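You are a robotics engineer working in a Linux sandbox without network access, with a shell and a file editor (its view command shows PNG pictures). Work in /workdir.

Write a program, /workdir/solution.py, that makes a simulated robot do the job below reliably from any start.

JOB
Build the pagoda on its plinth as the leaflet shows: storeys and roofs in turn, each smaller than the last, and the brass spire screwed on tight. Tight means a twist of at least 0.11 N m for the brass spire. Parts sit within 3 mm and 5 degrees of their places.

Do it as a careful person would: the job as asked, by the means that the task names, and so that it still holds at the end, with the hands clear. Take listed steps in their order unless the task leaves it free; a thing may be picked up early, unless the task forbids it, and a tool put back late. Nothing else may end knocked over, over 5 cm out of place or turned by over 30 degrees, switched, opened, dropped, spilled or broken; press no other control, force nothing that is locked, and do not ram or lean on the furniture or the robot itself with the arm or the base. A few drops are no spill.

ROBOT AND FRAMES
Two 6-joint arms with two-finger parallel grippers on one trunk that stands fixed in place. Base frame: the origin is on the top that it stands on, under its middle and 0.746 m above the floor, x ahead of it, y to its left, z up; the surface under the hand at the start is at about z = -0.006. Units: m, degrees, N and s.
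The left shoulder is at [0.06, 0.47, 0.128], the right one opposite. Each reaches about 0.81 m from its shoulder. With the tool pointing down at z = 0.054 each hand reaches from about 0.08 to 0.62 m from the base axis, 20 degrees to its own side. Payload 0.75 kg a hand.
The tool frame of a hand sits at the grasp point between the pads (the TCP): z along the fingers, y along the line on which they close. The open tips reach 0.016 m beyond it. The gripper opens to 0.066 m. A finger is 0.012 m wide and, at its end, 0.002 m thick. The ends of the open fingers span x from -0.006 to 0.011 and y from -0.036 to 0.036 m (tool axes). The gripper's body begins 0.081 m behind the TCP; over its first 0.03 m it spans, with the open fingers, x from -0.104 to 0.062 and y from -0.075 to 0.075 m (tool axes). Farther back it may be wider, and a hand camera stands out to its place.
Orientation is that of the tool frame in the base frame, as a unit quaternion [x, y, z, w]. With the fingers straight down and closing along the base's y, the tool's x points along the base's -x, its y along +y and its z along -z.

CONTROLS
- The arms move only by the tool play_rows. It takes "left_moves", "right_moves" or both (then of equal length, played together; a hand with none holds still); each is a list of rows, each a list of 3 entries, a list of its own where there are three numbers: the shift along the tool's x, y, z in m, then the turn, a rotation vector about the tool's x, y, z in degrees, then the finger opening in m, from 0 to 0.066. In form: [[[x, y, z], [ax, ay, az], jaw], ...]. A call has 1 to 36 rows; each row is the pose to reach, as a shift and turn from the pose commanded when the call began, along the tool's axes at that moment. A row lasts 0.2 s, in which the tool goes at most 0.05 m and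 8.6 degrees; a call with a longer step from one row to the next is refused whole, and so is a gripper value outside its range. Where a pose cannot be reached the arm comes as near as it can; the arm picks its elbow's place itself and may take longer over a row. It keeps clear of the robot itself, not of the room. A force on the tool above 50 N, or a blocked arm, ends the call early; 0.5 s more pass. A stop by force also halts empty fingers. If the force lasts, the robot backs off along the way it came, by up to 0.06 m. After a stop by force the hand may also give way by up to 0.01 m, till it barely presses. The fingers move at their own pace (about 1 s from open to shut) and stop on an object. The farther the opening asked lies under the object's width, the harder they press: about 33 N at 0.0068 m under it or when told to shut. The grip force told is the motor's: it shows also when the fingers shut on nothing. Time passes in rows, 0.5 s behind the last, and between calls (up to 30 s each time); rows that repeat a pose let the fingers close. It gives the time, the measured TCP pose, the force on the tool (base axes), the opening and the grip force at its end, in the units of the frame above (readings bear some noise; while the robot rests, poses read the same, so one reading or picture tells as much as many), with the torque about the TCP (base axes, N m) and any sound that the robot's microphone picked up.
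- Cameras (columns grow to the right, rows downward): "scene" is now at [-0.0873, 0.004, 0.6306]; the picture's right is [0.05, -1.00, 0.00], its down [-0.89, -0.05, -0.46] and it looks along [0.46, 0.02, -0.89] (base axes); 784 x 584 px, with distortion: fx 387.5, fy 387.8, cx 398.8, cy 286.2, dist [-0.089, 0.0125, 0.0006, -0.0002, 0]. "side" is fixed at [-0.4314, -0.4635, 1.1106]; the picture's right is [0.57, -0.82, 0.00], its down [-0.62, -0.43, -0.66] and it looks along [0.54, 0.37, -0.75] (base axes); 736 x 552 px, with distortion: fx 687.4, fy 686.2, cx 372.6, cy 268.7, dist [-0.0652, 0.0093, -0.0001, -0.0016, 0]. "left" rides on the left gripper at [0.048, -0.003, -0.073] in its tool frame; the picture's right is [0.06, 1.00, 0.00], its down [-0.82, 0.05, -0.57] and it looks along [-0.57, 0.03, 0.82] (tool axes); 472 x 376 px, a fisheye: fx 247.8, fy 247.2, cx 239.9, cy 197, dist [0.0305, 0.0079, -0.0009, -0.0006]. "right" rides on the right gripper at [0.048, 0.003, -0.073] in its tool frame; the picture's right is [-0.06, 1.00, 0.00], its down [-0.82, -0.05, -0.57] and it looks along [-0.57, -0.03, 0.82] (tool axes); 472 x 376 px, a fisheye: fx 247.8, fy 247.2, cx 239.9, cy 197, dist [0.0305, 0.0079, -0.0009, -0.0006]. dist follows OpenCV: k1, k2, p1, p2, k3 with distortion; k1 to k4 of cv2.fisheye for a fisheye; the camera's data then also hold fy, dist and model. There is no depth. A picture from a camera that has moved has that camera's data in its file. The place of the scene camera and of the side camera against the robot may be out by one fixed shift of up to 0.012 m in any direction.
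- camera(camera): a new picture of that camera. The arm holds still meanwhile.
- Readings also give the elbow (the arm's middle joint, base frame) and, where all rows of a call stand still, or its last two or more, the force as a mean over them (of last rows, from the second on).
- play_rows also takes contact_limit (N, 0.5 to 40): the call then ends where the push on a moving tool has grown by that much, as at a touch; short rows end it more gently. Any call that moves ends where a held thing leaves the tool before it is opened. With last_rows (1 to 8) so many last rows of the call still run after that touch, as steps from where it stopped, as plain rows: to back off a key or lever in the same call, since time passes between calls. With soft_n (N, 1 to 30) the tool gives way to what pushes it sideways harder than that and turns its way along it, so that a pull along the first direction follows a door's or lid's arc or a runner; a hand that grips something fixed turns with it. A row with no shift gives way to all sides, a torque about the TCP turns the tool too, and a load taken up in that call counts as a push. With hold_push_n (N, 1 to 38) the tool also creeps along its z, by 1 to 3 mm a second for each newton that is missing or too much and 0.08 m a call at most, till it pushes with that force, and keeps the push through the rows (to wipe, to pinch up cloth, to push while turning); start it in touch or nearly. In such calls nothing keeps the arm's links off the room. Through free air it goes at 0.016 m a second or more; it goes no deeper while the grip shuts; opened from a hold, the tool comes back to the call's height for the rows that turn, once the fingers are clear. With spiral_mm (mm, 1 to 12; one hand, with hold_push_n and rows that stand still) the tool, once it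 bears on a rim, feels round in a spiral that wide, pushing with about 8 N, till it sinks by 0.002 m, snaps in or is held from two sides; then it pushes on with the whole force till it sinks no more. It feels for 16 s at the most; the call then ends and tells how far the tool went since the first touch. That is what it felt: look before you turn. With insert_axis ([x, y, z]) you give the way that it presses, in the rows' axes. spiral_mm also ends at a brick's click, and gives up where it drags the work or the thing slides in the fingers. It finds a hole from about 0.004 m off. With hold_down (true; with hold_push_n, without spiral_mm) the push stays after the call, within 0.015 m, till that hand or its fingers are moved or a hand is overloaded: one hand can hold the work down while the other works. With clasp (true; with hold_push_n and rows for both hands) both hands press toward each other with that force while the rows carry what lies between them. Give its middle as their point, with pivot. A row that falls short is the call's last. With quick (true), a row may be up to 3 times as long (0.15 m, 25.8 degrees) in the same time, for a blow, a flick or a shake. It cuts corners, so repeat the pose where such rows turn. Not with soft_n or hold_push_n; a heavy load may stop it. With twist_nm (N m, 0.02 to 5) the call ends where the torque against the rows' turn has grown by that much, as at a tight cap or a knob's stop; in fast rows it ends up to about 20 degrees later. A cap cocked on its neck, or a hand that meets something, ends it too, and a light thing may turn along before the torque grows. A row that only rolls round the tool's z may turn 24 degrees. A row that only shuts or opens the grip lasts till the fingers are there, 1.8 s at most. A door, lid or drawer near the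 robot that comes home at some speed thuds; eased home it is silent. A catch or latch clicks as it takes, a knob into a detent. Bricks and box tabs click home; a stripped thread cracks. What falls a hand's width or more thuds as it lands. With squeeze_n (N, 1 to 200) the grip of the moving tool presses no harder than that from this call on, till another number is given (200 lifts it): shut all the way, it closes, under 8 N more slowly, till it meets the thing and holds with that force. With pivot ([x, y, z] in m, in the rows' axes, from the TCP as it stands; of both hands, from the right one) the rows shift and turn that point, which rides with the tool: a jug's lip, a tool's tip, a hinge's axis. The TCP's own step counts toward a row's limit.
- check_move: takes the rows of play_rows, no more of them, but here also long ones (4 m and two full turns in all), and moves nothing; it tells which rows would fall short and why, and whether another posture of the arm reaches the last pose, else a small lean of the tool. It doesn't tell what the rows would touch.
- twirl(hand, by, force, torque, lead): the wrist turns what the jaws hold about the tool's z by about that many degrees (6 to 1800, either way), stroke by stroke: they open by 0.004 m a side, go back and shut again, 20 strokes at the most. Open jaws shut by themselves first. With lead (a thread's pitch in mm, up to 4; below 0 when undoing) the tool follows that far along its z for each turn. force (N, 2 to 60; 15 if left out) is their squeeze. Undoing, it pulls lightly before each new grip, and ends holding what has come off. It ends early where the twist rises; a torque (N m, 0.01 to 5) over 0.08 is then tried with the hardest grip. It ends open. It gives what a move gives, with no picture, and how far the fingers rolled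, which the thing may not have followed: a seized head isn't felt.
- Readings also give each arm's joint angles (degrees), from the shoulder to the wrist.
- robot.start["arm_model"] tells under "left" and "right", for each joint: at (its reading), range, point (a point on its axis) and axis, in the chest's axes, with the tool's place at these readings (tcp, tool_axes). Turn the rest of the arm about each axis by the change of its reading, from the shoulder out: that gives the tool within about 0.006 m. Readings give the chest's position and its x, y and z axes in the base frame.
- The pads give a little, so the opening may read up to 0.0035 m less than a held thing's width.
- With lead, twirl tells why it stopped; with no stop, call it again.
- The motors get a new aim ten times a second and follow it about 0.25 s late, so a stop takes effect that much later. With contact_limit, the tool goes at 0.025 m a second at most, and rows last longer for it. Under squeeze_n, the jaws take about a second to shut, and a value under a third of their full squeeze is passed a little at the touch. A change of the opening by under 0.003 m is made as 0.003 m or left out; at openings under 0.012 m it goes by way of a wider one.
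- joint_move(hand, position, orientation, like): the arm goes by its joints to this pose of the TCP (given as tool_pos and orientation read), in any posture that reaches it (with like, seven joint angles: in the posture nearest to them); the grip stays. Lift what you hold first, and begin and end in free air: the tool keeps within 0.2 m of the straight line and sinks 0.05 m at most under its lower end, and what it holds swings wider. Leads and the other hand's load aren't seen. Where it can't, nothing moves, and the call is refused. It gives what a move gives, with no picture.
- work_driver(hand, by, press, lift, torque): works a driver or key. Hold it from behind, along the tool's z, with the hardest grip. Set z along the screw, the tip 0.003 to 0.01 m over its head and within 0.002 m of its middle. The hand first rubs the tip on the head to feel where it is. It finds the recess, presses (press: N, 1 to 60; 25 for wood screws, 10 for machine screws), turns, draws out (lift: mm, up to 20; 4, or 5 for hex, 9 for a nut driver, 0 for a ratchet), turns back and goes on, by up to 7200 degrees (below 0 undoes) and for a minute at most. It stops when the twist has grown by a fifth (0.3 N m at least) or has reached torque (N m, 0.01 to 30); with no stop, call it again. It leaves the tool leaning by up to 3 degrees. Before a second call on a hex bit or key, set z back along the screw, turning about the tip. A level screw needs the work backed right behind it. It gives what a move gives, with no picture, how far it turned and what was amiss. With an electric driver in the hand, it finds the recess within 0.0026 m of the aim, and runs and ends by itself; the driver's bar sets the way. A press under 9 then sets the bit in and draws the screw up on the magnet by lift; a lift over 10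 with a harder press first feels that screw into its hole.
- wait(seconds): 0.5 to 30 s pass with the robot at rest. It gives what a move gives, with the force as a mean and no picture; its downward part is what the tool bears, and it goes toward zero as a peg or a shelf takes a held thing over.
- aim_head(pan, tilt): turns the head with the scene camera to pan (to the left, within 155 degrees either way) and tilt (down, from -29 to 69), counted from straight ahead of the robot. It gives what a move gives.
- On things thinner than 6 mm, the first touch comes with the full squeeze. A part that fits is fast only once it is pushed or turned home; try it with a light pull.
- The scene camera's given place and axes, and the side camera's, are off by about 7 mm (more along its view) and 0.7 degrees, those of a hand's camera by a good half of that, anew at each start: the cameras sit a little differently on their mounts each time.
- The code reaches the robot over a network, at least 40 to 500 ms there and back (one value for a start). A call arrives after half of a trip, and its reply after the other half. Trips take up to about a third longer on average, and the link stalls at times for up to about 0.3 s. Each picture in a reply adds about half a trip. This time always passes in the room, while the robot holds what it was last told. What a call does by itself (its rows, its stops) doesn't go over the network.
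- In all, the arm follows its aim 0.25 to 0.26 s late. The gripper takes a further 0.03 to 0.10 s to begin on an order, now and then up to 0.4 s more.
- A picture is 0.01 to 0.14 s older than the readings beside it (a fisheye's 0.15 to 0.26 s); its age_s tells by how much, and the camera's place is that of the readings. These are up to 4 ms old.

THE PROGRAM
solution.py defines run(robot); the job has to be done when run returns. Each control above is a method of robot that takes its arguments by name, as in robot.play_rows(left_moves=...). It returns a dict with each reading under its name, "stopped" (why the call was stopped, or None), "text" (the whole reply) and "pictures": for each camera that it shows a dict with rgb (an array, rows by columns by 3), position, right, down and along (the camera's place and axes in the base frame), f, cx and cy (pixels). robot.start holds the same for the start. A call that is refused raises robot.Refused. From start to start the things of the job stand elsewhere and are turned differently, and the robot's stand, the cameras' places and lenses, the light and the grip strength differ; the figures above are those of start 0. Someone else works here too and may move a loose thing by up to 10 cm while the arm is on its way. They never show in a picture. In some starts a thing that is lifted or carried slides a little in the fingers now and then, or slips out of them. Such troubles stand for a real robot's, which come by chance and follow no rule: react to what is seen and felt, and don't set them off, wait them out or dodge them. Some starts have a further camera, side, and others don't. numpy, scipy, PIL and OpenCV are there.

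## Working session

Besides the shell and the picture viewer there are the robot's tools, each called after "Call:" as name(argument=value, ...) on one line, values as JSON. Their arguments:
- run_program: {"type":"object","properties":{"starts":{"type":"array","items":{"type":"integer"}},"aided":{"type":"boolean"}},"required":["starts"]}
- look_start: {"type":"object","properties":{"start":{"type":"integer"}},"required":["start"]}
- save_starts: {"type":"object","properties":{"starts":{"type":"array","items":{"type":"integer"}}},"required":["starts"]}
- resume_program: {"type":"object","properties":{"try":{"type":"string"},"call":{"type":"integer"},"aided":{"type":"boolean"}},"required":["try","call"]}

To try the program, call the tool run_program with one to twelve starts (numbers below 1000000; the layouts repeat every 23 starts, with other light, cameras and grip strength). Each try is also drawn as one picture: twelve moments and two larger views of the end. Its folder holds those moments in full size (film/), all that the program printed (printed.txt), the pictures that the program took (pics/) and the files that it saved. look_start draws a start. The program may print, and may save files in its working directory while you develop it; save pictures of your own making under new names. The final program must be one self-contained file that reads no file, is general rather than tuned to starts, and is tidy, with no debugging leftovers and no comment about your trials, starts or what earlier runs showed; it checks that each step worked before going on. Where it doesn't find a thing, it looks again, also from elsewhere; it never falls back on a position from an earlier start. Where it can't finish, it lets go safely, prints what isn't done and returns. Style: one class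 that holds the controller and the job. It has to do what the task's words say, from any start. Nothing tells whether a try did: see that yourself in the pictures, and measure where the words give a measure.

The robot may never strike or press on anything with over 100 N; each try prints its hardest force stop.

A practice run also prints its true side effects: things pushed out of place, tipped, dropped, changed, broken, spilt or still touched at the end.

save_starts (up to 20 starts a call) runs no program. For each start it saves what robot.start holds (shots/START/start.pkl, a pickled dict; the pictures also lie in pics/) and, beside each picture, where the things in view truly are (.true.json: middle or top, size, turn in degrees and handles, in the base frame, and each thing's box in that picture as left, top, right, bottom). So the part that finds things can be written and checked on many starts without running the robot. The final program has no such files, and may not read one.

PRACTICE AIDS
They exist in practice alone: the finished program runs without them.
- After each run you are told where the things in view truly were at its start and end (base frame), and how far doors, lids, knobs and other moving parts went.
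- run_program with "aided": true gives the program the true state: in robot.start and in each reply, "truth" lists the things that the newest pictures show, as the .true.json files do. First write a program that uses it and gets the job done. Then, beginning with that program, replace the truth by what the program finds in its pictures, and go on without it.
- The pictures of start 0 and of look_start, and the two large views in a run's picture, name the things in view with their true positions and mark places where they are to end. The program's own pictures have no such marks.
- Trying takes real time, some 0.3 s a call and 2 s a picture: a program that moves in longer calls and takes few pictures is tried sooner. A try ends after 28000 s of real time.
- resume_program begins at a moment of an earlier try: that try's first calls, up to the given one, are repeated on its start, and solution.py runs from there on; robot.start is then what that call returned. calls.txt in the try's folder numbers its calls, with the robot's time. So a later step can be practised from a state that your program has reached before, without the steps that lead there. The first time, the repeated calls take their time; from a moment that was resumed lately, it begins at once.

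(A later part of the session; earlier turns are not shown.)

```bash
cd /workdir && cat src/c2* src/c3*
```

```text
    # The spire

    def stance(self, hand, rise):
        """Heading, tilt and swing either way with which the tool can turn the spire, and go up by rise."""
        axis, options = pose(self.level(SPIRE)[:3, 3]), []
        out = axis[:3, 3] - SHOULDERS[hand]
        yaw = np.degrees(np.arctan2(out[1], out[0]))
        for pitch in range(0, 31, 5):
            for swing in range(20, 151, 10):
                tools = [lifted(axis, z) @ spire_grip(yaw + a, pitch) for a in np.linspace(-swing, swing, 7) for z in (0, 0.012)]
                tools.append(lifted(axis, rise) @ spire_grip(yaw, pitch))
                ease = min(slack(hand, tools, self.trim[hand]).min() / 2, self.room(hand, tools, range(SPIRE + 1), other=NOTHING).min() / 0.015)
                options.append((200 * min(ease, 1) + swing - 1.8 * pitch, yaw, pitch, swing))
                if ease < 1:
                    break
        return max(options)[1:]

    def nearer_hand(self):
        return min(SHOULDERS, key=lambda hand: np.linalg.norm(self.places[0][:3, 3] - SHOULDERS[hand]))

    def crown(self):
        """Take the spire to its stud, or a step nearer to it: it has to stand before it can be held from above."""
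        self.survey([SPIRE])
        hand = self.nearer_hand()
        yaw, pitch, _ = self.stance(hand, 0.035)
        if self.fetch(SPIRE, {(hand, pitch): 1}):
            self.travel(hand, pose(self.level(SPIRE)[:3, 3] - 0.028 * DOWN) @ spire_grip(yaw, pitch))
            self.mount_spire(hand)

    def spire_offset(self, hand):
        """The held spire's pose in the axes of its seat, as this hand's own camera sees the two."""
        view = self.check_hold(hand)
        seen = inv(self.mount[hand]) @ self.held[hand].pose
        return inv(self.see_seat(view, [(PARTS[SPIRE].shape, seen)], spread(0.0015, 0.0015, 0.5, 0.6))) @ seen

    def caught(self, hand, height):
        """Whether the spire at this height has sunk onto the thread; in doubt a light pull tells, as the roof comes along."""
        if 0.0067 < height < 0.0088:
            start = self.tool(hand)[2, 3]
            for _ in range(6):
                if self.tool(hand)[2, 3] < start + 0.003:
                    self.shift(hand, -0.002 * DOWN)
            if self.spire_offset(hand)[2, 3] < height + 0.0015:
                self.lower(hand, 0.012, 0.0025)
                return True
        return height <= 0.0067

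    def mount_spire(self, hand):
        """Set the held spire on its stud, and let go once the thread has caught it."""
        load = self.held[hand]
        self.find_seat(hand, self.check_hold(hand), [(PARTS[SPIRE].shape, inv(self.mount[hand]) @ load.pose)])
        for attempt in range(24):
            offset = self.spire_offset(hand)
            aside, height, lean = np.linalg.norm(offset[:2, 3]), offset[2, 3], np.cross(offset[:3, 2], (0, 0, 1))
            if attempt and 0.0105 < height < 0.016 and aside < min(0.0005 + 0.0001 * attempt, 0.0012) and np.linalg.norm(lean) < 0.04:
                self.lower(hand, height, 0.0025)
            elif height > 0.0088 or aside > 0.002:
                hover = twist(np.r_[0, 0, 0.013, lean]) @ pose(axes=offset[:3, :3])
                self.approach(hand, self.tool(hand) @ load.pose @ inv(offset) @ hover @ inv(load.pose), load.pose[:3, 3], 0.0007)
            elif self.caught(hand, height):
                self.held[hand] = None
                self.stack.append(self.stack[-1] @ pose((0, 0, PARTS[SPIRE - 1].rise)))
                self.fingers(hand, OPEN)
                return
        raise RuntimeError('the spire does not go onto its stud')

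    # Screwing

    def see_top(self, hand, span=0.006):
        """Note where the top roof is in this hand's picture; tells how high the spire stands over it."""
        view, tower, spire = self.look(hand), self.tower(), PARTS[SPIRE].shape
        others = [(shape, inv(view.pose) @ self.seat @ T) for shape, T in tower[:-1] + [(spire, pose((0, 0, 0.003)))]]
        found = search(view, tower[-1:], [self.seat @ turn('z', a) for a in range(-42, 43, 6)],
                       lattice(span, 0.002, (-span / 2, 0, span / 2)), spread(0.003, 0.003, 1, 4), others)
        if found.score < 0.35:
            raise RuntimeError('the top roof is not as expected')
        self.seat = view.pose @ found.pose
        stands = search(view, [(spire, np.eye(4))], [lifted(self.seat, 0.004)], lattice(0, 1, np.arange(-0.004, 0.0041, 0.001)),
                        spread(0.0002, 0.002, 0.7, 0.1), [(shape, found.pose @ T) for shape, T in tower[-3:]])
        if stands.score < 0.25:
            self.fallen[SPIRE], self.stack, self.tight = self.seat, self.stack[:SPIRE], False
            raise RuntimeError('the spire is not on its stud')
        self.seat = upright(self.seat)
        return (inv(found.pose) @ stands.pose)[2, 3]

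    def reach_top(self, hand, yaw, pitch):
        """Bring the open fingers to both sides of the spire."""
        if apart(self.tool(hand), self.level(SPIRE))[0] > 0.05:
            self.seat = self.level(SPIRE)
            self.travel(hand, pose(self.seat[:3, 3] - 0.012 * DOWN) @ spire_grip(yaw, pitch))
        self.see_top(hand, 0.014)
        now = heading(self.tool(hand) @ inv(spire_grip(yaw, 0)))
        self.clasp = SimpleNamespace(axis=pose(self.seat[:3, 3] - 0.006 * DOWN), yaw=yaw + now, pitch=pitch, slip=np.zeros(6), lead=np.zeros(6))

    def clasp_top(self, hand, height, width):
        """Shut the fingers on the tower's axis, this high over the spire's seat."""
        clasp = self.clasp
        clasp.axis = pose(self.seat[:3, 3] - height * DOWN)
        goal = clasp.axis @ spire_grip(clasp.yaw, clasp.pitch)
        clasp.slip, q = self.approach(hand, goal, (0, 0, 0.0105), 0.001), self.joints(hand, goal)
        clasp.lead = self.aim[hand] - q + droop(hand, q) - clasp.slip
        self.fingers(hand, 0)
        if not -0.005 < self.gap[hand] - width < 0.001:
            raise RuntimeError('the fingers missed the top of the tower')

    def swivel(self, hand, yaw, push, step=7.5, **options):
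        """Turn the tool about the tower's axis to this heading, step degrees a row, bearing down with push."""
        clasp, path = self.clasp, []
        yaws = np.r_[np.linspace(clasp.yaw, yaw, int(abs(yaw - clasp.yaw) / step) + 2), yaw]
        tools = np.array([clasp.axis @ spire_grip(a, clasp.pitch) for a in yaws])
        angles = self.joints(hand, tools)
        for q, change in zip(angles, np.diff(angles, axis=0, prepend=angles[:1])):
            clasp.slip = np.clip(clasp.slip + 3 * change, -STICTION, STICTION)
            path.append(q + clasp.lead + clasp.slip - droop(hand, q) + bearing(hand, q, push))
        if self.follow(hand, list(line(hand, self.aim[hand], path[0])) + path[1:], **options):
            clasp.yaw = np.interp(self.read[hand][5], angles[:, 5], yaws)
        else:
            miss = (tools[-1] - self.tool(hand))[:3, 3] * (1, 1, 0)
            clasp.yaw, clasp.lead = yaw, clasp.lead + self.joints(hand, pose(0.5 * miss) @ tools[-1]) - angles[-1]

    def stroke(self, hand, end, free):
        """Turn the gripped spire on toward the heading end; tells whether it has come tight.

        Unless it still runs free, the hand bears down hard, so that the tower does not turn along."""
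        strained = 0
        while True:
            torque = -np.array(self.reply[hand + '_moment']) @ forward(hand, self.read[hand])[:3, 2]
            strained += torque > SNUG
            if torque > TIGHT or strained > 7 or self.clasp.yaw - end < 0.5:
                return torque > TIGHT
            angle, step = (3, 1.6) if torque > SNUG else (130, 7.5) if free and not strained else (14, 3)
            self.swivel(hand, max(end, self.clasp.yaw - angle), 6 if free else 22, step, twist_nm=float(max(TIGHT - torque, 0.14)))

    def screw(self):
        """Screw the spire down stroke by stroke, until it is tight or takes the whole tower along."""
        hand = self.nearer_hand()
        yaw, pitch, swing = self.stance(hand, 0.012)
        self.reach_top(hand, yaw, pitch)
        start, firm = self.seat, False
        for _ in range(int(10 * 180 / swing)):
            self.swivel(hand, yaw if firm else yaw + swing, -3, 18, quick=True)
            height = np.clip(self.see_top(hand), 0, 0.007)
            twisted = heading(inv(self.places[0]) @ self.seat)
            play = np.clip(twisted / 8, -PLAY, PLAY)
            self.note_twists(heading(self.places[0]) + twisted - play * np.arange(8, -1, -2))
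            if firm or heading(inv(start) @ self.seat) < -36:
                self.tight = height < 0.002
                break
            self.clasp_top(hand, height, PARTS[SPIRE].width)
            firm = self.stroke(hand, yaw - swing, height > 0.0007 + LEAD * swing / 180)
            self.swivel(hand, self.clasp.yaw, 0)
            self.fingers(hand, OPEN)
        if not self.tight:
            raise RuntimeError('the spire does not screw down')

    def note_twists(self, headings):
        """Note the headings of the plinth and the roofs, with each storey halfway between; tells all parts' twists."""
        twists = np.interp(range(SPIRE + 1), range(0, SPIRE, 2), (headings - headings[0] + 180) % 360 - 180)
        self.places[0] = pose(self.places[0][:3, 3]) @ turn('z', headings[0])
        self.stack = [pose(T[:3, 3]) @ turn('z', a) for T, a in zip(self.stack, twists)]
        return twists

    def inspect(self):
        """Measure with the head how each roof sits over the plinth; tells the largest share of a tolerance that is used.

        The top's place counts from the first time, when the twist of screwing has centred all the pegs."""
        self.park()
        self.turn_head(0, 62)
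        view = self.look('scene')
        self.follow_tower(view)
        seen, scores = [self.level(k) for k in range(SPIRE + 1)], {}
        for k in [8, 6, 4, 2, 0] * 2:
            others = [(PARTS[j].shape, inv(view.pose) @ T) for j, T in enumerate(seen) if j != k]
            found = search(view, [(PARTS[k].shape, np.eye(4))], [self.level(k) @ turn('z', a) for a in range(-30, 31, 3)],
                           lattice(0.004, 0.002), spread(0.002, 0.001, 0.3, 4), others)
            seen[k], scores[k] = view.pose @ found.pose, found.score
        if min(scores.values()) < 0.25:
            raise RuntimeError(f'the {PARTS[min(scores, key=scores.get)].name} is not as expected')
        twists = self.note_twists(np.array([heading(T) for T in seen[:SPIRE:2]]))
        self.tops.append((seen[SPIRE - 1] - seen[0])[:3, 3] * (1, 1, 0))
        hidden = PLAY + np.abs(twists[1:SPIRE:2]) - np.abs(np.diff(twists[::2])) / 2
        return max(np.abs(twists).max() / 5, hidden.max() / 5, np.linalg.norm(self.tops[-1] - self.tops[0]) / 0.0026)

    def straighten(self):
        """Undo the twist that screwing leaves in the pegs' play, by turning the top roof to and fro ever less.

        A plinth that has turned along is taken back first."""
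        hand, twisted = self.nearer_hand(), heading(self.stack[SPIRE])
        axis, astray = pose(self.level(SPIRE)[:3, 3]), heading(inv(self.places[0]) @ self.home)

        def swings(back):
            return back + PLAY * np.r_[[8, -8] * bool(back), 0.9 * np.array([7, -6, 5, -4, 3, -2, 1, 0])]

        def ease(yaw, pitch, back):
            tools = [lifted(axis, z) @ spire_grip(yaw + a, pitch) for a in (twisted, *swings(back)[:2]) for z in (-0.012, 0.02)]
            return min(slack(hand, tools).min() / 8, self.room(hand, tools, range(SPIRE + 1)).min() / 0.02, 1) - 0.01 * pitch + 0.02 * back

        yaw, pitch, back = max(product(heading(self.places[0]) + QUARTERS, range(0, 41, 5), [0] + [astray / 2, astray] * int(astray > 12)),
                               key=lambda option: ease(*option))
        self.reach_top(hand, yaw + twisted, pitch)
        yaw += heading(inv(self.level(SPIRE)) @ self.seat)
        self.swivel(hand, yaw + twisted, 0)
        self.clasp_top(hand, -0.0115, PARTS[SPIRE - 1].width)
        self.clasp.axis = pose(self.tops[0] - self.tops[-1]) @ self.clasp.axis
        for swing in swings(back):
            self.swivel(hand, yaw + swing, 1, 3)
        self.fingers(hand, OPEN)
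        self.note_twists(np.full(5, heading(self.places[0]) + back))
        self.shift(hand, -0.025 * DOWN)

    # The whole job

    def recover(self):
        """Leave both hands empty and open."""
        for hand, load in self.held.items():
            if self.holds(hand):
                self.set_aside(hand)
            elif load:
                self.fallen[load.k], self.held[hand] = self.tool(hand), None
            if self.jaw[hand] < OPEN:
                self.fingers(hand, OPEN)

    def set_aside(self, hand):
        """Put the held part down on the handiest free spot."""
        load = self.held[hand]
        self.reset(hand)
        self.park([OTHER[hand]])
        for face in PARTS[load.k].faces:
            spot = None if setting(load, face) is None else self.best_spot(load, face, self.tool(hand)[:3, 3])
            if spot is not None:
                return self.put_down(hand, spot)
        raise RuntimeError(f'no spot on the table suits the {PARTS[load.k].name}')

    def advance(self):
        """Do the next step of the job; tells whether all is done."""
        self.recover()
        if self.head is None:
            self.calibrate()
        elif len(self.stack) < SPIRE:
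            self.add(len(self.stack))
        elif len(self.stack) == SPIRE:
            self.crown()
        elif not self.tight:
            self.screw()
        elif self.inspect() < min(0.8 + 0.03 * len(self.tops), 1):
            return True
        else:
            self.straighten()
        return False

    def attempt(self, step):
        """The result of a step, or None if it went wrong."""
        try:
            return bool(step())
        except (RuntimeError, self.robot.Refused) as trouble:
            print(f'Trouble: {trouble}')
            self.troubles += 1
            return None

    def build(self):
        for _ in range(60):
            done = self.attempt(self.advance)
            if done or self.troubles > 15:
                break
        self.attempt(self.recover)
        self.attempt(self.park)
        missing = [f'the {part.name} is not set' for part in PARTS[len(self.stack):]] + ['the spire is not tight'] * (not self.tight)
        print('The pagoda is built.' if done else 'Not done: ' + ', '.join(missing or ['the tower may be twisted']))


def run(robot):
    Builder(robot).build()
```

```bash
cd /workdir && cat src/k0.py src/k1.py src/dev.py src/x0.py rows.py mont.py
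```

```text
SHOULDERS = {'left': np.array([0.06, 0.47, 0.1278]), 'right': np.array([0.06, -0.47, 0.1278])}
OTHER = {'left': 'right', 'right': 'left'}
UPPER, CRANK, FORE, HAND = np.hypot(0.3, 0.06), np.arctan2(0.06, 0.3), 0.3, 0.1998
LOWEST, HIGHEST = np.radians([[-168, -98, 24, -165, 18, -168], [168, 65, 170, 165, 122, 168]])
STOPS = np.radians([[-174, -103, 15, -174, 5, -174], [174, 69, 177, 174, 125, 174]])
STIFFNESS = np.array([43, 265, 227, 78, 37, 10.4])

def forward(hand, q):
    """Tool poses of joint angles (any number of them)."""
    q = np.asarray(q)
    T = pose(SHOULDERS[hand])
    for j, (a, b), link in zip(range(6), [(0, 1), (2, 0), (2, 0), (0, 1), (2, 0), (0, 1)],
                               [(0, 0, 0), (0.06, 0, 0.3), (0, 0, FORE), (0, 0, 0), (0, 0, 0), (0, 0, HAND)]):
        joint = np.tile(np.eye(4), q.shape[:-1] + (1, 1))
        joint[..., a, a] = joint[..., b, b] = np.cos(q[..., j])
        joint[..., b, a], joint[..., a, b] = np.sin(q[..., j]), -np.sin(q[..., j])
        T = T @ joint @ pose(link)
    return T

def solve(hand, T):
    """Joint angles of tool poses (any number of them); not a number where the arm is too short."""
    wrist = T[..., :3, 3] - HAND * T[..., :3, 2] - SHOULDERS[hand]
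    waist, out = np.arctan2(wrist[..., 1], wrist[..., 0]), np.hypot(wrist[..., 0], wrist[..., 1])
    cosine = ((wrist ** 2).sum(-1) - UPPER ** 2 - FORE ** 2) / (2 * UPPER * FORE)
    bend = np.arccos(np.where(np.abs(cosine) <= 1, cosine, np.nan))
    lean = np.arctan2(out, wrist[..., 2]) - np.arctan2(FORE * np.sin(bend), UPPER + FORE * np.cos(bend))
    c, s, ca, sa = np.cos(waist), np.sin(waist), np.cos(lean + bend), np.sin(lean + bend)
    M = np.stack([c * ca, s * ca, -sa, -s, c, 0 * c, c * sa, s * sa, ca], -1).reshape(*c.shape, 3, 3) @ T[..., :3, :3]
    return np.stack([waist, lean - CRANK, bend + CRANK, np.arctan2(M[..., 1, 2], M[..., 0, 2]),
                     np.arccos(np.clip(M[..., 2, 2], -1, 1)), np.arctan2(M[..., 2, 1], -M[..., 2, 0])], -1)

def slack(hand, T, trim=0):
    """Degrees left to the nearest joint limit at each pose; negative out of reach."""
    q = solve(hand, np.asarray(T)) - trim
    return np.nan_to_num(np.degrees(np.minimum(q - LOWEST, HIGHEST - q).min(-1)), nan=-90)

def downward(place, yaw=0, pitch=0):
    return pose(place) @ turn('z', yaw) @ turn('y', 180 - pitch)

def lifted(T, height):
    return pose((0, 0, height)) @ T

def heading(T):
    """Degrees by which a pose is turned about the vertical."""
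    return np.degrees(np.arctan2(T[1, 0] - T[0, 1], T[0, 0] + T[1, 1]))

def upright(T):
    """The same place and heading, standing level."""
    return pose(T[:3, 3]) @ turn('z', heading(T))

def quartered(T, like):
    """The quarter turn of a square part's pose that is nearest to like."""
    return max((T @ turn('z', a) for a in QUARTERS), key=lambda Q: np.sum(Q[:3, :3] * like[:3, :3]))

def apart(a, b):
    """Distance (m) and angle (degrees) between two poses."""
    step = untwist(inv(a) @ b)
    return np.linalg.norm(step[:3]), np.degrees(np.linalg.norm(step[3:]))

def line(hand, start, end, stride=0.04, swing=7.5):
    """Joint angles from just after start to end, no more than stride (m) and swing (degrees) apart at the tool."""
    tools = forward(hand, np.linspace(start, end, 9))
    steps = np.array([apart(a, b) for a, b in zip(tools, tools[1:])]).max(0) * 8
    return np.linspace(start, end, int(max(steps / (stride, swing))) + 2)[1:]

def droop(hand, q):
    """How far the soft joints typically hang beyond their command."""
    reach = np.linalg.norm((forward(hand, q)[..., :2, 3] - SHOULDERS[hand][:2]), axis=-1)
    return np.radians(np.multiply.outer(reach, [0, 2.1, 0, 0, 0, 0]) + [0, 0, 0.45, 0, 0, 0])

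def bearing(hand, q, push):
    """How far the command has to lie beyond the joints for the tool to bear straight down with this force."""
    rise = np.stack([(forward(hand, q + 1e-5 * e) - forward(hand, q))[..., 2, 3] for e in np.eye(6)], -1) / 1e-5
    return -push * rise / STIFFNESS

def read_pose(reply, hand):
    return pose(reply[hand + '_tool_pos'], Rotation.from_quat(reply[hand + '_orientation']).as_matrix())

def facing(direction):
    """Axes whose z runs along direction."""
    return np.linalg.svd(np.array([direction]))[2][::-1].T

HAND_BALLS = np.array([(0, 0, -105, 40), (0, 48, -92, 30), (0, -48, -92, 30), (-48, 0, -103, 30), (-80, 0, -100, 27),
                       (44, 0, -88, 22), (0, 0, -150, 40), (0, 0, -200, 42)]) / 1000
FINGER_BALLS = np.array([(4, 2, 11, 6), (4, 6, -3, 11), (2, 10, -24, 17), (0, 15, -55, 26)]) / 1000
UPPER_ARM = slice(22, 26)

def arm_balls(hand, tools, gap=OPEN):
    """Centres and radii of balls that cover the arm at these tool poses; the fingers come first."""
    q = solve(hand, tools)
    lean, fingers = q[..., 1] + CRANK, FINGER_BALLS + (0, gap / 2, 0, 0)
    elbow = SHOULDERS[hand] + UPPER * np.stack([np.cos(q[..., 0]) * np.sin(lean), np.sin(q[..., 0]) * np.sin(lean), np.cos(lean)], -1)
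    local = np.vstack([fingers, fingers * (1, -1, 1, 1), HAND_BALLS])
    centres = local[:, :3] @ np.swapaxes(tools[..., :3, :3], -1, -2) + tools[..., None, :3, 3]
    fore = centres[..., -1:, :] + np.linspace(0.17, 1, 6)[:, None] * (elbow[..., None, :] - centres[..., -1:, :])
    upper = SHOULDERS[hand] + np.linspace(0.2, 0.8, 4)[:, None] * (elbow[..., None, :] - SHOULDERS[hand])
    return np.concatenate([centres, fore, upper], -2), np.r_[local[:, 3], [0.042] * 6, [0.055] * 4]

def box(T, *half):
    return SimpleNamespace(pose=T, half=np.array(half, float))

FIXED = [box(pose((0.005, y, 0)), 0.167, 0.103, 0.012) for y in (-0.47, 0.47)]
FIXED += [box(pose((0.06, y, 0.07)), 0.072, 0.072, 0.08) for y in (-0.47, 0.47)]
FIXED += [box(pose((-0.075, y, 0.04)), 0.065, 0.05, 0.04) for y in (-0.47, 0.47)]
FIXED += [box(pose((0, 0, 0.035)) @ turn('z', a), 0.052, 0.022, 0.04) for a in (0, 45, 90, 135)]
FIXED += [box(pose((-0.09, 0, 0.26)) @ turn('y', -27), 0.035, 0.035, 0.22)]
HEAD = box(pose((-0.13, 0, 0.62)), 0.1, 0.1, 0.16)

def clearance(boxes, centres, radii):
    """Distance of each ball from each box (last axis)."""
    back = inv(np.array([b.pose for b in boxes]))
    local = (centres @ back[:, :3, :3].reshape(-1, 3).T).reshape(*centres.shape[:-1], len(boxes), 3) + back[:, :3, 3]
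    beyond = np.abs(local) - [b.half for b in boxes]
    return np.linalg.norm(np.maximum(beyond, 0), axis=-1) + np.minimum(beyond.max(-1), 0) - radii[:, None]

def cover(view, boxes=(), centres=(), radii=()):
    """The pixels that these boxes and balls cover."""
    mask, back = np.zeros(view.hidden.shape, np.uint8), inv(view.pose)
    corners = np.stack(np.meshgrid(*[(-1, 1)] * 3), -1).reshape(-1, 3)
    for b in boxes:
        X = carry(back @ b.pose, corners * b.half)
        if X[:, 2].min() > 0.02:
            cv2.fillConvexPoly(mask, cv2.convexHull(project(view, X).astype(np.int32)), 1)
    for centre, radius in zip(centres, radii):
        X = carry(back, centre)
        if X[2] > max(radius, 0.4 * np.linalg.norm(X)):
            scale = view.focal[0] / (np.linalg.norm(X) if view.fisheye else X[2])
            cv2.circle(mask, project(view, X).astype(int).tolist(), int(radius * scale), 1, -1)
    return mask > 0

PLATE = lathe(4, [(102, 0, SLATE), (102, 8, SLATE), (0, 8, SLATE)])
PLATES = [(PLATE, pose((x, y, -0.012))) for x in (0.068, -0.056) for y in (-0.47, 0.47)]

def part_boxes(k, T):
    part = PARTS[k]
    if part.stuff == BRASS:
        return [box(T @ pose((0, 0, 0.027)), 0.01, 0.01, 0.028)]
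    slab = {STONE: 0.018, RED: 0.03, SLATE: 0.008}[part.stuff]
    core = {STONE: 0.048, RED: part.half, SLATE: 0.6 * part.half}[part.stuff]
    return [box(T @ pose((0, 0, z / 2)), half, half, z / 2) for half, z in ((part.half, slab), (core, part.rise), (0.008, part.rise + 0.01))]

def part_balls(k):
    """Centres of the small balls that stand for a carried part, in its own axes."""
    if k == SPIRE:
        return np.outer(np.linspace(0.008, 0.05, 5), (0, 0, 1))
    return np.vstack([lattice(PARTS[k].half - 0.003, (PARTS[k].half - 0.003) / 2, (0.008,)), (0, 0, 0.032)])

import time, traceback, os
from PIL import Image
DEV=SimpleNamespace(calls=0,views=[],truth={},n=0,b=None,log=[])
class Counting:
    def __init__(s,r): s.r=r;s.start=r.start;s.Refused=r.Refused
    def __getattr__(s,name):
        def call(**kw):
            r=getattr(s.r,name)(**kw);DEV.calls+=1
            for t in r.get('truth') or (): DEV.truth[t['name']]=t
            if 'time' in r: DEV.t=r['time']
            if name!='camera':
                DEV.log.append((DEV.calls,name,kw,{k:v for k,v in r.items() if k not in('pictures','truth')}))
                if r['stopped'] or 'sound' in r: say('   !',name,(r['stopped'] or '')[:70],r.get('sound'))
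            return r
        return call
def flush():
    for v in DEV.views:
        sc=2 if v.fisheye else 1.5
        im=cv2.resize((255*(v.rgb/255.)**.7).astype(np.uint8),None,fx=sc,fy=sc,interpolation=cv2.INTER_CUBIC)
        e=cv2.resize(v.hidden.astype(np.uint8),im.shape[1::-1]);im[(e>0)&(cv2.erode(e,np.ones((3,3)))==0)]=(0,0,255)
        for i,(o,s) in enumerate(v.marks):
            for u,w in o: cv2.circle(im,(int(round((u+.5)*sc-.5)),int(round((w+.5)*sc-.5))),1,[(0,255,0),(0,255,255),(255,0,255)][i%3],-1)
        cv2.putText(im,v.tag+' '+' '.join('%.2f'%s for o,s in v.marks[:5]),(5,20),0,.7,(255,255,0),2)
        Image.fromarray(im).save('v%s.jpg'%v.tag,quality=85)
    DEV.views=[]
DEV.depth=0
def marking(fn):
    def g(view,*a,**k):
        DEV.depth+=1
        try: f=fn(view,*a,**k)
        finally: DEV.depth-=1
        if DEV.depth==0 and hasattr(view,'marks'):
            for x in (f.values() if isinstance(f,dict) else [f]):
                if x.rim is not None: view.marks.append((project(view,carry(x.pose,x.rim.points)),x.score))
        return f
    return g
fit,search,find_parts=marking(fit),marking(search),marking(find_parts)
def wrap(name,after=None,before=None):
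    fn=getattr(Builder,name,None)
    if fn is None: return
    def g(s,*a,**k):
        if before: before(s,*a,**k)
        r=fn(s,*a,**k)
        if after: after(s,r,*a,**k)
        return r
    setattr(Builder,name,g)
def a_look(s,v,cam):
    flush();v.marks=[];v.tag='%03d%s'%(DEV.calls,cam[0]);DEV.views.append(v)
    DEV.log.append((DEV.calls,'look',cam,snapshot(s),dict(DEV.truth)))
def snapshot(s):
    import copy
    return copy.deepcopy({k:v for k,v in vars(s).items() if k not in('robot','floor','reply')})
import builtins
def say(*a):
    with open('log.txt','a') as f: builtins.print(DEV.calls,*a,file=f)
def print(*a,**k): say(*a);builtins.print(DEV.calls,' '.join(map(str,a))[:110],flush=True)
def tru(k): return truepose(DEV.truth[NAMES[k]]) if NAMES[k] in DEV.truth else None
def rel(k):
    if tru(k) is None or tru(k-1) is None: return ''
    return 'true %s tilt %s'%(show(quartered(inv(tru(k-1)@pose((0,0,PARTS[k-1].rise)))@tru(k),I4))[[0,1,2,5]].round(1),DEV.truth[NAMES[k]]['tilt']) if k<9 else 'true %s yaw %s tilt %s roof %s %s plinth %s'%(((np.array(DEV.truth[NAMES[9]]['centre'])-tru(8)[:3,3]-(0,0,.0555))*1e3).round(),DEV.truth[NAMES[9]]['yaw'],DEV.truth[NAMES[9]]['tilt'],DEV.truth[NAMES[8]]['yaw'],DEV.truth[NAMES[8]]['tilt'],DEV.truth[NAMES[0]]['yaw'])
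def scores(): return ' '.join('%.2f'%m[1] for m in DEV.views[-1].marks) if DEV.views else ''
wrap('look',a_look)
wrap('survey',lambda s,r,n:say('survey',sorted(s.places),(s.places[0][:3,3]*1e3).round(),DEV.truth.get(NAMES[0],{}).get('centre'),DEV.truth.get(NAMES[0],{}).get('yaw')))
wrap('locate',lambda s,r,h,k,first,*a:say(' locate',h,k,'moved %.1f'%(r*1e3),scores(),'trim',np.degrees(s.trim[h]).round(1) if first else ''))
wrap('check_hold',lambda s,r,h:VERBOSE and say(' hold',scores(),show(turn('y',180)@quartered(s.held[h].pose,turn('y',180))).round(1),'gap',s.gap[h]))
wrap('sight',lambda s,r,h,v,g,guess,*a,**k:say(' tower',h,'%.2f'%r.score,show(inv(guess)@v.pose@r.pose).round(1),np.degrees(s.trim[h]).round(1)) if g[0][0] is PARTS[0].shape else 0)
wrap('offset',lambda s,r,h,*a,**k:say(' offset',scores(),show(quartered(r,I4)).round(1),rel(s.held[h].k),s.reply[h+'_wrist_force']))
wrap('pick',before=lambda s,g:say('pick',g.hand,g.k,g.yaw,g.pitch,'%.2f'%g.ease,np.degrees(solve(g.hand,s.places[g.k]@g.hold)).round(),'at',s.places[g.k][:3,3],s.places[g.k][2,:3],'t',DEV.t))
wrap('find_fallen',lambda s,r,v,k,*a:say('fallen',k,r,' '.join('%.2f'%m[1] for m in v.marks[-5:])))
wrap('caught',lambda s,r,*a:say('caught',r))
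wrap('put_down',before=lambda s,h,spot,*a,**k:say('put',h,spot[:3,3]))
wrap('spire_offset',lambda s,r,h,*a,**k:say(' spire',scores(),(r[:3,3]*1e3).round(1),np.degrees(r[:2,2]).round(1),rel(9),s.reply[h+'_wrist_force'],s.reply[h+'_moment']))
wrap('stance',lambda s,r,*a:say('stance',a,r))
def yaws(): return [round((DEV.truth[NAMES[k]]['yaw']-DEV.truth[NAMES[0]]['yaw']+45)%90-45) for k in range(1,9) if NAMES[k] in DEV.truth]
wrap('see_top',lambda s,r,h,*a:say(' top',scores(),'h %.1f'%(r*1e3),(s.seat[:3,3]*1e3).round(1),'%.1f'%heading(s.seat),rel(9),'t',DEV.t))
wrap('swivel',lambda s,r,h,yaw,push,*a,**k:say('  swivel %.1f'%s.clasp.yaw,push,((carry(s.tool(h),(0,0,.0105))-carry(s.clasp.axis@spire_grip(0,s.clasp.pitch),(0,0,.0105)))*1e3).round(1),'M %.2f'%(-np.array(s.reply[h+'_moment'])@s.tool(h)[:3,2]),s.reply[h+'_wrist_force'],s.gap[h]) if VERBOSE or abs(s.reply[h+'_moment'][2])>.13 else 0)
wrap('inspect',lambda s,r:say('inspect %.2f'%r,(s.tops[-1]-s.tops[0])[:2]*1e3,(tru(8)-tru(0))[:2,3]*1e3 if tru(8) is not None else '',scores(),np.array([heading(T) for T in s.stack[1:9]]).round(1),yaws(),rel(9)))
wrap('lower',lambda s,r,h,*a,**k:say(' lower',r,s.reply[h+'_wrist_force']))
wrap('place',lambda s,r,*a:say(' placed',rel(len(s.stack)-1)))
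wrap('approach',lambda s,r,h,goal,point=(0,0,.016),*a,**k:say('  approach',((carry(s.tool(h),point)-carry(goal,point))*1e3).round(1)) if VERBOSE else 0)
wrap('shift',lambda s,r,h,step,**k:say('  shift %.1f of %.1f'%(r*1e3,np.linalg.norm(step)*1e3)) if VERBOSE else 0)
def checkpoint(s,*a,**k):
    pickle.dump(({k:v for k,v in vars(s).items() if k!='robot'},DEV.calls),open('state%d.pkl'%DEV.calls,'wb'))
for n in ('add','crown','mount_spire','screw','straighten','inspect'): wrap(n,before=checkpoint)
def run(robot):
    for t in robot.start.get('truth') or (): DEV.truth[t['name']]=t
    DEV.t=0
    b=Builder(Counting(robot))
    try:
        if RESUME:
            st,DEV.calls=pickle.load(open(RESUME,'rb'));vars(b).update(st);Builder.calibrate=lambda s:None
        MAIN(b)
    except SystemExit: checkpoint(b)
    except Exception: traceback.print_exc(file=__import__('sys').stdout)
    finally:
        flush();pickle.dump(DEV.log,open('log.pkl','wb'));say('end',DEV.t)
VERBOSE=False;RESUME=None;MAIN=lambda b:b.build()

import pickle
np.set_printoptions(suppress=True,linewidth=200,precision=2)
NAMES=['pagoda plinth']+[n+' pagoda '+k for n in ('largest','second largest','second smallest','smallest') for k in ('storey','roof')]+['brass spire']
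def truepose(t):
    if 'spire' in t['name']: return pose(t['centre'])@turn('z',t['yaw'])@turn('y',t['tilt'])@pose((0,0,-.0275))
    return pose([*t['centre'][:2],t['foot_top_z'][0]])@turn('z',t['yaw'])
def toolof(r,h): return pose(r[h+'_tool_pos'],Rotation.from_quat(r[h+'_orientation']).as_matrix())
def show(T):
    x=untwist(T); return np.r_[x[:3]*1e3,np.degrees(x[3:])]
I4=np.eye(4)
from lib import *
run,a,b=sys.argv[1],int(sys.argv[2]),int(sys.argv[3])
for e in pickle.load(open(f'/workdir/runs/{run}/log.pkl','rb')):
    if a<=e[0]<=b and e[1]!='look':
        r=e[3];h=e[2].get('hand') or ('left' if 'left_moves' in e[2] else 'right');m=e[2].get(h+'_moves',[[[0,0,0],[0,0,0],0]])
        print(e[0],e[1][:4],h[0],len(m),(np.array(m[-1][0])*1e3).round(1),np.array(m[-1][1]).round(0),m[-1][2],'->',(np.array(r[h+'_tool_pos'])*1e3).round(1),r[h+'_joint angles'],r[h+'_wrist_force'],r[h+'_moment'][2],r[h+'_finger_gap'],(r['stopped'] or '')[:30],*[(k,v) for k,v in r.items() if 'reach' in k])
import sys
from PIL import Image, ImageDraw
def mont(files,out,cols=3,scale=1.0,crop=None):
    ims=[Image.open(f).convert('RGB') for f in files]
    if crop: ims=[i.crop(crop) for i in ims]
    ims=[i.resize((int(i.width*scale),int(i.height*scale)),Image.LANCZOS) for i in ims]
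    w=max(i.width for i in ims);h=max(i.height for i in ims)
    rows=(len(ims)+cols-1)//cols
    M=Image.new('RGB',(w*cols,h*rows))
    for k,i in enumerate(ims):
        ImageDraw.Draw(i).text((3,3),files[k].split('/')[-1],fill=(0,255,0))
        M.paste(i,((k%cols)*w,(k//cols)*h))
    M.save(out,quality=92)
if __name__=='__main__':
    mont(sys.argv[4:],sys.argv[1],int(sys.argv[2]),float(sys.argv[3]))
```

```bash
cd /workdir && ls runs/030_start99 | head -100 | tr '\n' ' '; python3 mont.py pics/m.png 2 1 runs/030_start99/v414l.jpg runs/030_start99/v424l.jpg; python3 rows.py runs/030_start99 396 425 | cut -c1-260
```

```text
calls.txt film film.png log.pkl log.txt pics printed.txt solution.py state116.pkl state14.pkl state150.pkl state187.pkl state223.pkl state258.pkl state283.pkl state316.pkl state338.pkl state363.pkl state379.pkl state392.pkl state424.pkl state425.pkl state426.pkl state427.pkl state428.pkl state429.pkl state430.pkl state431.pkl state432.pkl state433.pkl state434.pkl state435.pkl state436.pkl state437.pkl state438.pkl state47.pkl state81.pkl v004l.jpg v006l.jpg v010r.jpg v012r.jpg v014s.jpg v015s.jpg v017r.jpg v019r.jpg v024r.jpg v028l.jpg v029r.jpg v030l.jpg v035l.jpg v044l.jpg v047l.jpg v051s.jpg v053l.jpg v055l.jpg v060l.jpg v064r.jpg v065l.jpg v066r.jpg v070r.jpg v078r.jpg v081r.jpg v085s.jpg v087l.jpg v089l.jpg v094l.jpg v098r.jpg v099l.jpg v100r.jpg v103r.jpg v105r.jpg v113r.jpg v116r.jpg v120s.jpg v122l.jpg v125l.jpg v130l.jpg v134r.jpg v135l.jpg v136r.jpg v139r.jpg v147r.jpg v150r.jpg v154s.jpg v157l.jpg v162l.jpg v167l.jpg v171r.jpg v172l.jpg v173r.jpg v176r.jpg v184r.jpg v187r.jpg v191s.jpg v194l.jpg v197l.jpg v202l.jpg v206r.jpg v207l.jpg v208r.jpg Traceback (most recent call last):
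  File "/workdir/rows.py", line 3, in <module>
    for e in pickle.load(open(f'/workdir/runs/{run}/log.pkl','rb')):
                         ~~~~^^^^^^^^^^^^^^^^^^^^^^^^^^^^^^^^^^^^^
FileNotFoundError: [Errno 2] No such file or directory: '/workdir/runs/runs/030_start99/log.pkl'
```

```bash
cd /workdir && python3 rows.py 030_start99 392 425 | cut -c1-260; grep -n "" runs/030_start99/log.txt | sed -n '/stance/,$p' | cut -c1-220 | head -60
```

```text
392 play l 3 [0. 0. 0.] [ 0. -0. -0.] 0.066 -> [335.2 148.4 285.2] [48.6, 14.4, 0.0, 59.9, 1.8, 105.1, -3.4] [3.0, -3.3, 2.2] 0.05 0.0656 
394 play l 11 [-2.2 -1.3 -5.2] [  -0.   -0. -150.] 0.066 -> [335.5 149.2 291.5] [48.6, 14.9, 0.0, 57.9, 1.6, 106.6, 146.3] [-0.5, 1.1, 0.2] -0.06 0.0656 
396 play l 6 [-0.4  0.6  1.1] [-0. -0. -0.] 0.066 -> [337.6 146.9 286. ] [48.6, 16.0, 0.0, 57.4, 1.5, 107.0, 146.8] [4.6, -4.5, 3.1] -0.09 0.0656 
397 play l 6 [ 0.4  1.1 -0.6] [0. 0. 0.] 0.066 -> [336.7 146.8 286.7] [48.7, 15.8, 0.0, 57.5, 1.6, 106.9, 146.8] [3.8, -4.5, 4.1] -0.02 0.0656 
398 play l 3 [0. 0. 0.] [ 0.  0. -0.] 0.0 -> [336.6 146.5 286.5] [48.7, 15.5, 0.0, 58.0, 1.7, 106.3, 146.8] [4.7, -4.7, 2.2] -0.04 0.0207 
399 play l 20 [ 0.4 -0.6  6.3] [ -1.   0. 130.] 0.0 -> [334.5 147.9 286.1] [48.9, 15.3, 0.0, 58.4, 1.6, 106.8, 17.2] [-1.6, 3.6, -0.2] 0.09 0.0207 
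400 play l 20 [-1.3 -0.2 -0. ] [ -0.   0. 130.] 0.0 -> [335.5 147.7 285.9] [48.9, 15.5, 0.0, 58.2, 1.4, 106.7, -113.0] [-2.7, 4.4, -0.4] 0.08 0.0207 
401 play l 8 [ 0.2  0.9 -0. ] [ 0.  0. 40.] 0.0 -> [335.9 147.5 285.8] [48.9, 15.6, 0.0, 58.1, 1.3, 106.7, -152.8] [-2.7, 2.5, 0.2] 0.09 0.0207 
402 play l 3 [-0.3  0.4 -6.3] [-0.  1.  0.] 0.0 -> [335.4 147.  289.6] [48.9, 15.6, 0.0, 57.4, 1.5, 107.1, -153.0] [-1.8, 1.5, -2.4] 0.05 0.0207 
403 play l 3 [-0. -0. -0.] [ 0. -0.  0.] 0.066 -> [335.6 146.5 289.6] [48.9, 15.6, 0.0, 57.4, 1.5, 107.0, -153.2] [-2.2, 3.4, -1.5] 0.02 0.066 
404 play l 19 [ 0.3  0.2 -3.2] [ 0.  1. 60.] 0.066 -> [336.9 145.2 293.8] [48.9, 15.6, 0.0, 56.5, 1.5, 106.9, 146.8] [0.5, -1.8, 1.4] -0.07 0.066 
406 play l 6 [-4.4  1.8  4.4] [-0. -1.  0.] 0.066 -> [335.1 146.6 285.8] [48.9, 15.5, 0.0, 58.3, 1.6, 106.5, 146.8] [4.9, -4.2, 3.3] 0.02 0.066 
407 play l 3 [ 0.  0. -0.] [-0. -0.  0.] 0.0 -> [334.7 147.7 285.5] [48.9, 15.2, 0.0, 58.8, 1.5, 106.2, 146.8] [1.1, -0.8, 0.1] -0.02 0.0221 
408 play l 20 [ 0.4 -0.5  6.3] [ -1.   0. 130.] 0.0 -> [334.  148.5 285. ] [48.9, 15.0, 0.0, 59.1, 1.5, 106.2, 17.1] [-0.8, -0.2, 0.6] 0.09 0.0221 
409 play l 20 [-0.9 -0.4 -0. ] [ -0.   0. 130.] 0.0 -> [334.5 148.1 284.5] [48.9, 15.1, 0.0, 59.1, 1.4, 106.1, -113.1] [-0.6, 0.6, 1.1] 0.06 0.0221 
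410 play l 8 [ 0.1  0.7 -0. ] [ 0. -0. 40.] 0.0 -> [334.8 147.4 284.6] [48.9, 15.1, 0.0, 58.9, 1.5, 106.1, -152.9] [-0.2, 0.5, -0.5] 0.06 0.0221 
411 play l 3 [-0.6  0.1 -6.3] [-0.  1.  0.] 0.0 -> [334.4 147.5 284.7] [48.9, 15.1, 0.0, 58.9, 1.6, 106.2, -153.1] [-1.1, 2.2, -0.3] 0.09 0.0221 
412 play l 3 [0. 0. 0.] [ 0. -0. -0.] 0.066 -> [335.  147.5 284.7] [48.9, 15.1, 0.0, 58.9, 1.4, 106.1, -153.1] [0.2, -0.6, -0.4] -0.01 0.0658 
413 play l 19 [ 0.   0.1 -3.1] [ 0.  1. 60.] 0.066 -> [335.3 146.2 289.4] [48.9, 15.1, 0.0, 58.0, 1.7, 106.3, 146.6] [0.8, -0.5, -0.3] -0.04 0.0658 
415 play l 6 [-1.9  0.7  3.5] [-0. -0.  0.] 0.066 -> [335.8 146.9 284.6] [48.9, 15.3, 0.0, 58.6, 1.4, 106.1, 146.8] [3.9, -5.1, 3.1] -0.02 0.0658 
416 play l 6 [ 0.2  0.4 -1. ] [-0.  0. -0.] 0.066 -> [335.1 146.5 286.3] [48.9, 15.6, 0.0, 58.0, 1.7, 106.7, 146.8] [4.4, -4.6, 3.5] -0.01 0.0658 
417 play l 3 [0. 0. 0.] [ 0. -0. -0.] 0.0 -> [334.9 147.  286. ] [48.9, 15.2, 0.0, 58.6, 1.6, 106.3, 146.8] [1.4, -2.8, 0.0] -0.01 0.0211 
418 play l 20 [ 0.4 -0.6  6.3] [ -1.   0. 130.] 0.0 -> [333.9 148.3 285.4] [48.8, 14.9, 0.0, 59.2, 1.7, 106.2, 17.2] [-1.2, 0.7, 0.7] 0.1 0.0207 
419 play l 20 [-0.9 -0.4 -0. ] [ -0.   0. 130.] 0.0 -> [334.2 148.6 285.3] [48.8, 14.9, 0.0, 59.1, 1.6, 106.2, -112.7] [-2.2, 2.7, -0.6] 0.06 0.0207 
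420 play l 8 [0.1 1.  0. ] [ 0. -0. 40.] 0.0 -> [334.7 147.5 285. ] [48.8, 15.3, 0.0, 58.7, 1.6, 106.3, -152.5] [-2.0, 3.0, 0.1] 0.05 0.0207 
421 play l 3 [-0.5  0.2 -6.3] [-0.  1.  0.] 0.0 -> [335.  147.4 285.1] [48.8, 15.3, 0.0, 58.7, 1.5, 106.3, -152.6] [-0.6, 0.1, -0.2] 0.05 0.0207 
422 play l 3 [-0.  0.  0.] [ 0. -0.  0.] 0.066 -> [335.5 146.9 286.2] [48.8, 15.3, 0.0, 58.4, 1.6, 106.2, -152.7] [0.4, -1.4, -0.2] 0.06 0.066 
423 play l 19 [-0.3  0.3 -3.1] [ 0.  1. 60.] 0.066 -> [335.7 146.2 288.7] [48.8, 15.3, 0.0, 58.0, 1.7, 106.3, 147.0] [1.4, -2.0, 1.3] -0.05 0.066 
90:319 stance ('left', 0.035) (np.float64(-49.69577024989297), 0, 150)
91:319 pick right 9 168 -102 0.88 [ 92. -15. 151.  11.  52. -49.] at [ 0.02 -0.31  0.01] [-0.98  0.   -0.21] t 579.8
92:321  locate right 9 moved 1.8 0.39 0.59 trim [-0.9 -0.1  0.   2.2  1.7  0.8]
93:323  locate right 9 moved 2.1 0.60 trim 
94:328 put right [ 0.03 -0.25  0.01]
95:336  lower None [-0.7, -3.0, 21.9]
96:340 survey [0, 9] [335. 146.  -3.] [0.335, 0.147, 0.02] -83.0
97:340 stance ('left', 0.035) (np.float64(-49.686846625998214), 0, 150)
98:340 pick right 9 0 68 0.93 [125.   7. 135. -31.  63. -34.] at [ 0.03 -0.24  0.01] [-0.98  0.   -0.21] t 620.1
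99:343  locate right 9 moved 6.0 0.66 trim [-0.9 -0.1  0.   2.2  1.7  0.8]
100:346  locate right 9 moved 2.0 0.75 trim 
101:351 put right [ 0.1 -0.1  0. ]
102:361  lower None [-0.1, -0.1, 5.0]
103:366 survey [0, 9] [335. 146.  -3.] [0.335, 0.147, 0.02] -83.0
104:366 stance ('left', 0.035) (np.float64(-49.66135969483345), 0, 150)
105:366 pick left 9 216 0 0.98 [-85.  50.  51.   0.  79.  -2.] at [ 0.1  -0.09 -0.  ] [0. 0. 1.] t 671.6
106:369  locate left 9 moved 3.9 0.77 trim [-0.6  0.3 -0.2  1.4 -0.3 -2.7]
107:373  locate left 9 moved 0.7 0.69 trim 
108:380  tower left 0.66 [ 2.1 -1.3  1.6 -0.   0.4 -0.6] [-0.7  0.2 -0.1  1.6 -0.3 -2.9]
109:381  spire 0.81 0.64 [-0.7 -2.8 23.1] [-0.1 -0.7] true [-1. -3. 24.] yaw -93.0 tilt 1 roof -174.0 0 plinth -83.0 [3.5, -4.9, 3.6] [0.04, 0.03, 0.04]
110:384  spire 0.82 0.59 [-0.1  0.1 13.8] [ 0.3 -0.1] true [ 0.  0. 15.] yaw -93.0 tilt 0 roof -174.0 0 plinth -83.0 [4.0, -5.2, 2.4] [0.02, 0.04, 0.03]
111:390  lower None [2.2, -4.7, 5.8]
112:391  spire 0.82 0.58 [ 0.5 -0.4  5.2] [-0.2  0.6] true [-1.  0.  6.] yaw -93.0 tilt 1 roof -174.0 1 plinth -83.0 [2.2, -4.7, 5.8] [0.08, 0.11, 0.1]
113:391 caught True
114:392 stance ('left', 0.012) (np.float64(-49.66135969483345), 0, 150)
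115:393  top 0.61 0.79 h 5.7 [337.2 145.7 261.1] 5.9 true [0. 0. 5.] yaw -93.0 tilt 0 roof -174.0 0 plinth -83.0 t 718.1
116:395  top 0.69 0.77 h 5.9 [337.8 144.6 260.6] 6.1 true [0. 0. 5.] yaw -93.0 tilt 0 roof -174.0 0 plinth -83.0 t 721.9
117:405  top 0.56 0.76 h 4.9 [336.3 145.4 261. ] -11.8 true [0. 0. 5.] yaw -36.0 tilt 0 roof 169.0 0 plinth -83.0 t 748.8
118:414  top 0.55 0.76 h 4.2 [336.2 145.3 261.4] -16.5 true [0. 0. 4.] yaw 24.0 tilt 0 roof 164.0 0 plinth -83.0 t 774.8
119:424 Trouble: the top roof is not as expected
120:424 stance ('left', 0.012) (np.float64(-49.66135969483345), 0, 150)
121:425 Trouble: the top roof is not as expected
122:425 stance ('left', 0.012) (np.float64(-49.66135969483345), 0, 150)
123:426 Trouble: the top roof is not as expected
124:426 stance ('left', 0.012) (np.float64(-49.66135969483345), 0, 150)
125:427 Trouble: the top roof is not as expected
126:427 stance ('left', 0.012) (np.float64(-49.66135969483345), 0, 150)
127:428 Trouble: the top roof is not as expected
128:428 stance ('left', 0.012) (np.float64(-49.66135969483345), 0, 150)
129:429 Trouble: the top roof is not as expected
130:429 stance ('left', 0.012) (np.float64(-49.66135969483345), 0, 150)
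131:430 Trouble: the top roof is not as expected
132:430 stance ('left', 0.012) (np.float64(-49.66135969483345), 0, 150)
133:431 Trouble: the top roof is not as expected
134:431 stance ('left', 0.012) (np.float64(-49.66135969483345), 0, 150)
135:432 Trouble: the top roof is not as expected
136:432 stance ('left', 0.012) (np.float64(-49.66135969483345), 0, 150)
137:433 Trouble: the top roof is not as expected
138:433 stance ('left', 0.012) (np.float64(-49.66135969483345), 0, 150)
139:434 Trouble: the top roof is not as expected
140:434 stance ('left', 0.012) (np.float64(-49.66135969483345), 0, 150)
141:435 Trouble: the top roof is not as expected
142:435 stance ('left', 0.012) (np.float64(-49.66135969483345), 0, 150)
143:436 Trouble: the top roof is not as expected
144:436 stance ('left', 0.012) (np.float64(-49.66135969483345), 0, 150)
145:437 Trouble: the top roof is not as expected
146:437 stance ('left', 0.012) (np.float64(-49.66135969483345), 0, 150)
147:438 Trouble: the top roof is not as expected
148:438 stance ('left', 0.012) (np.float64(-49.66135969483345), 0, 150)
149:439 Trouble: the top roof is not as expected
```

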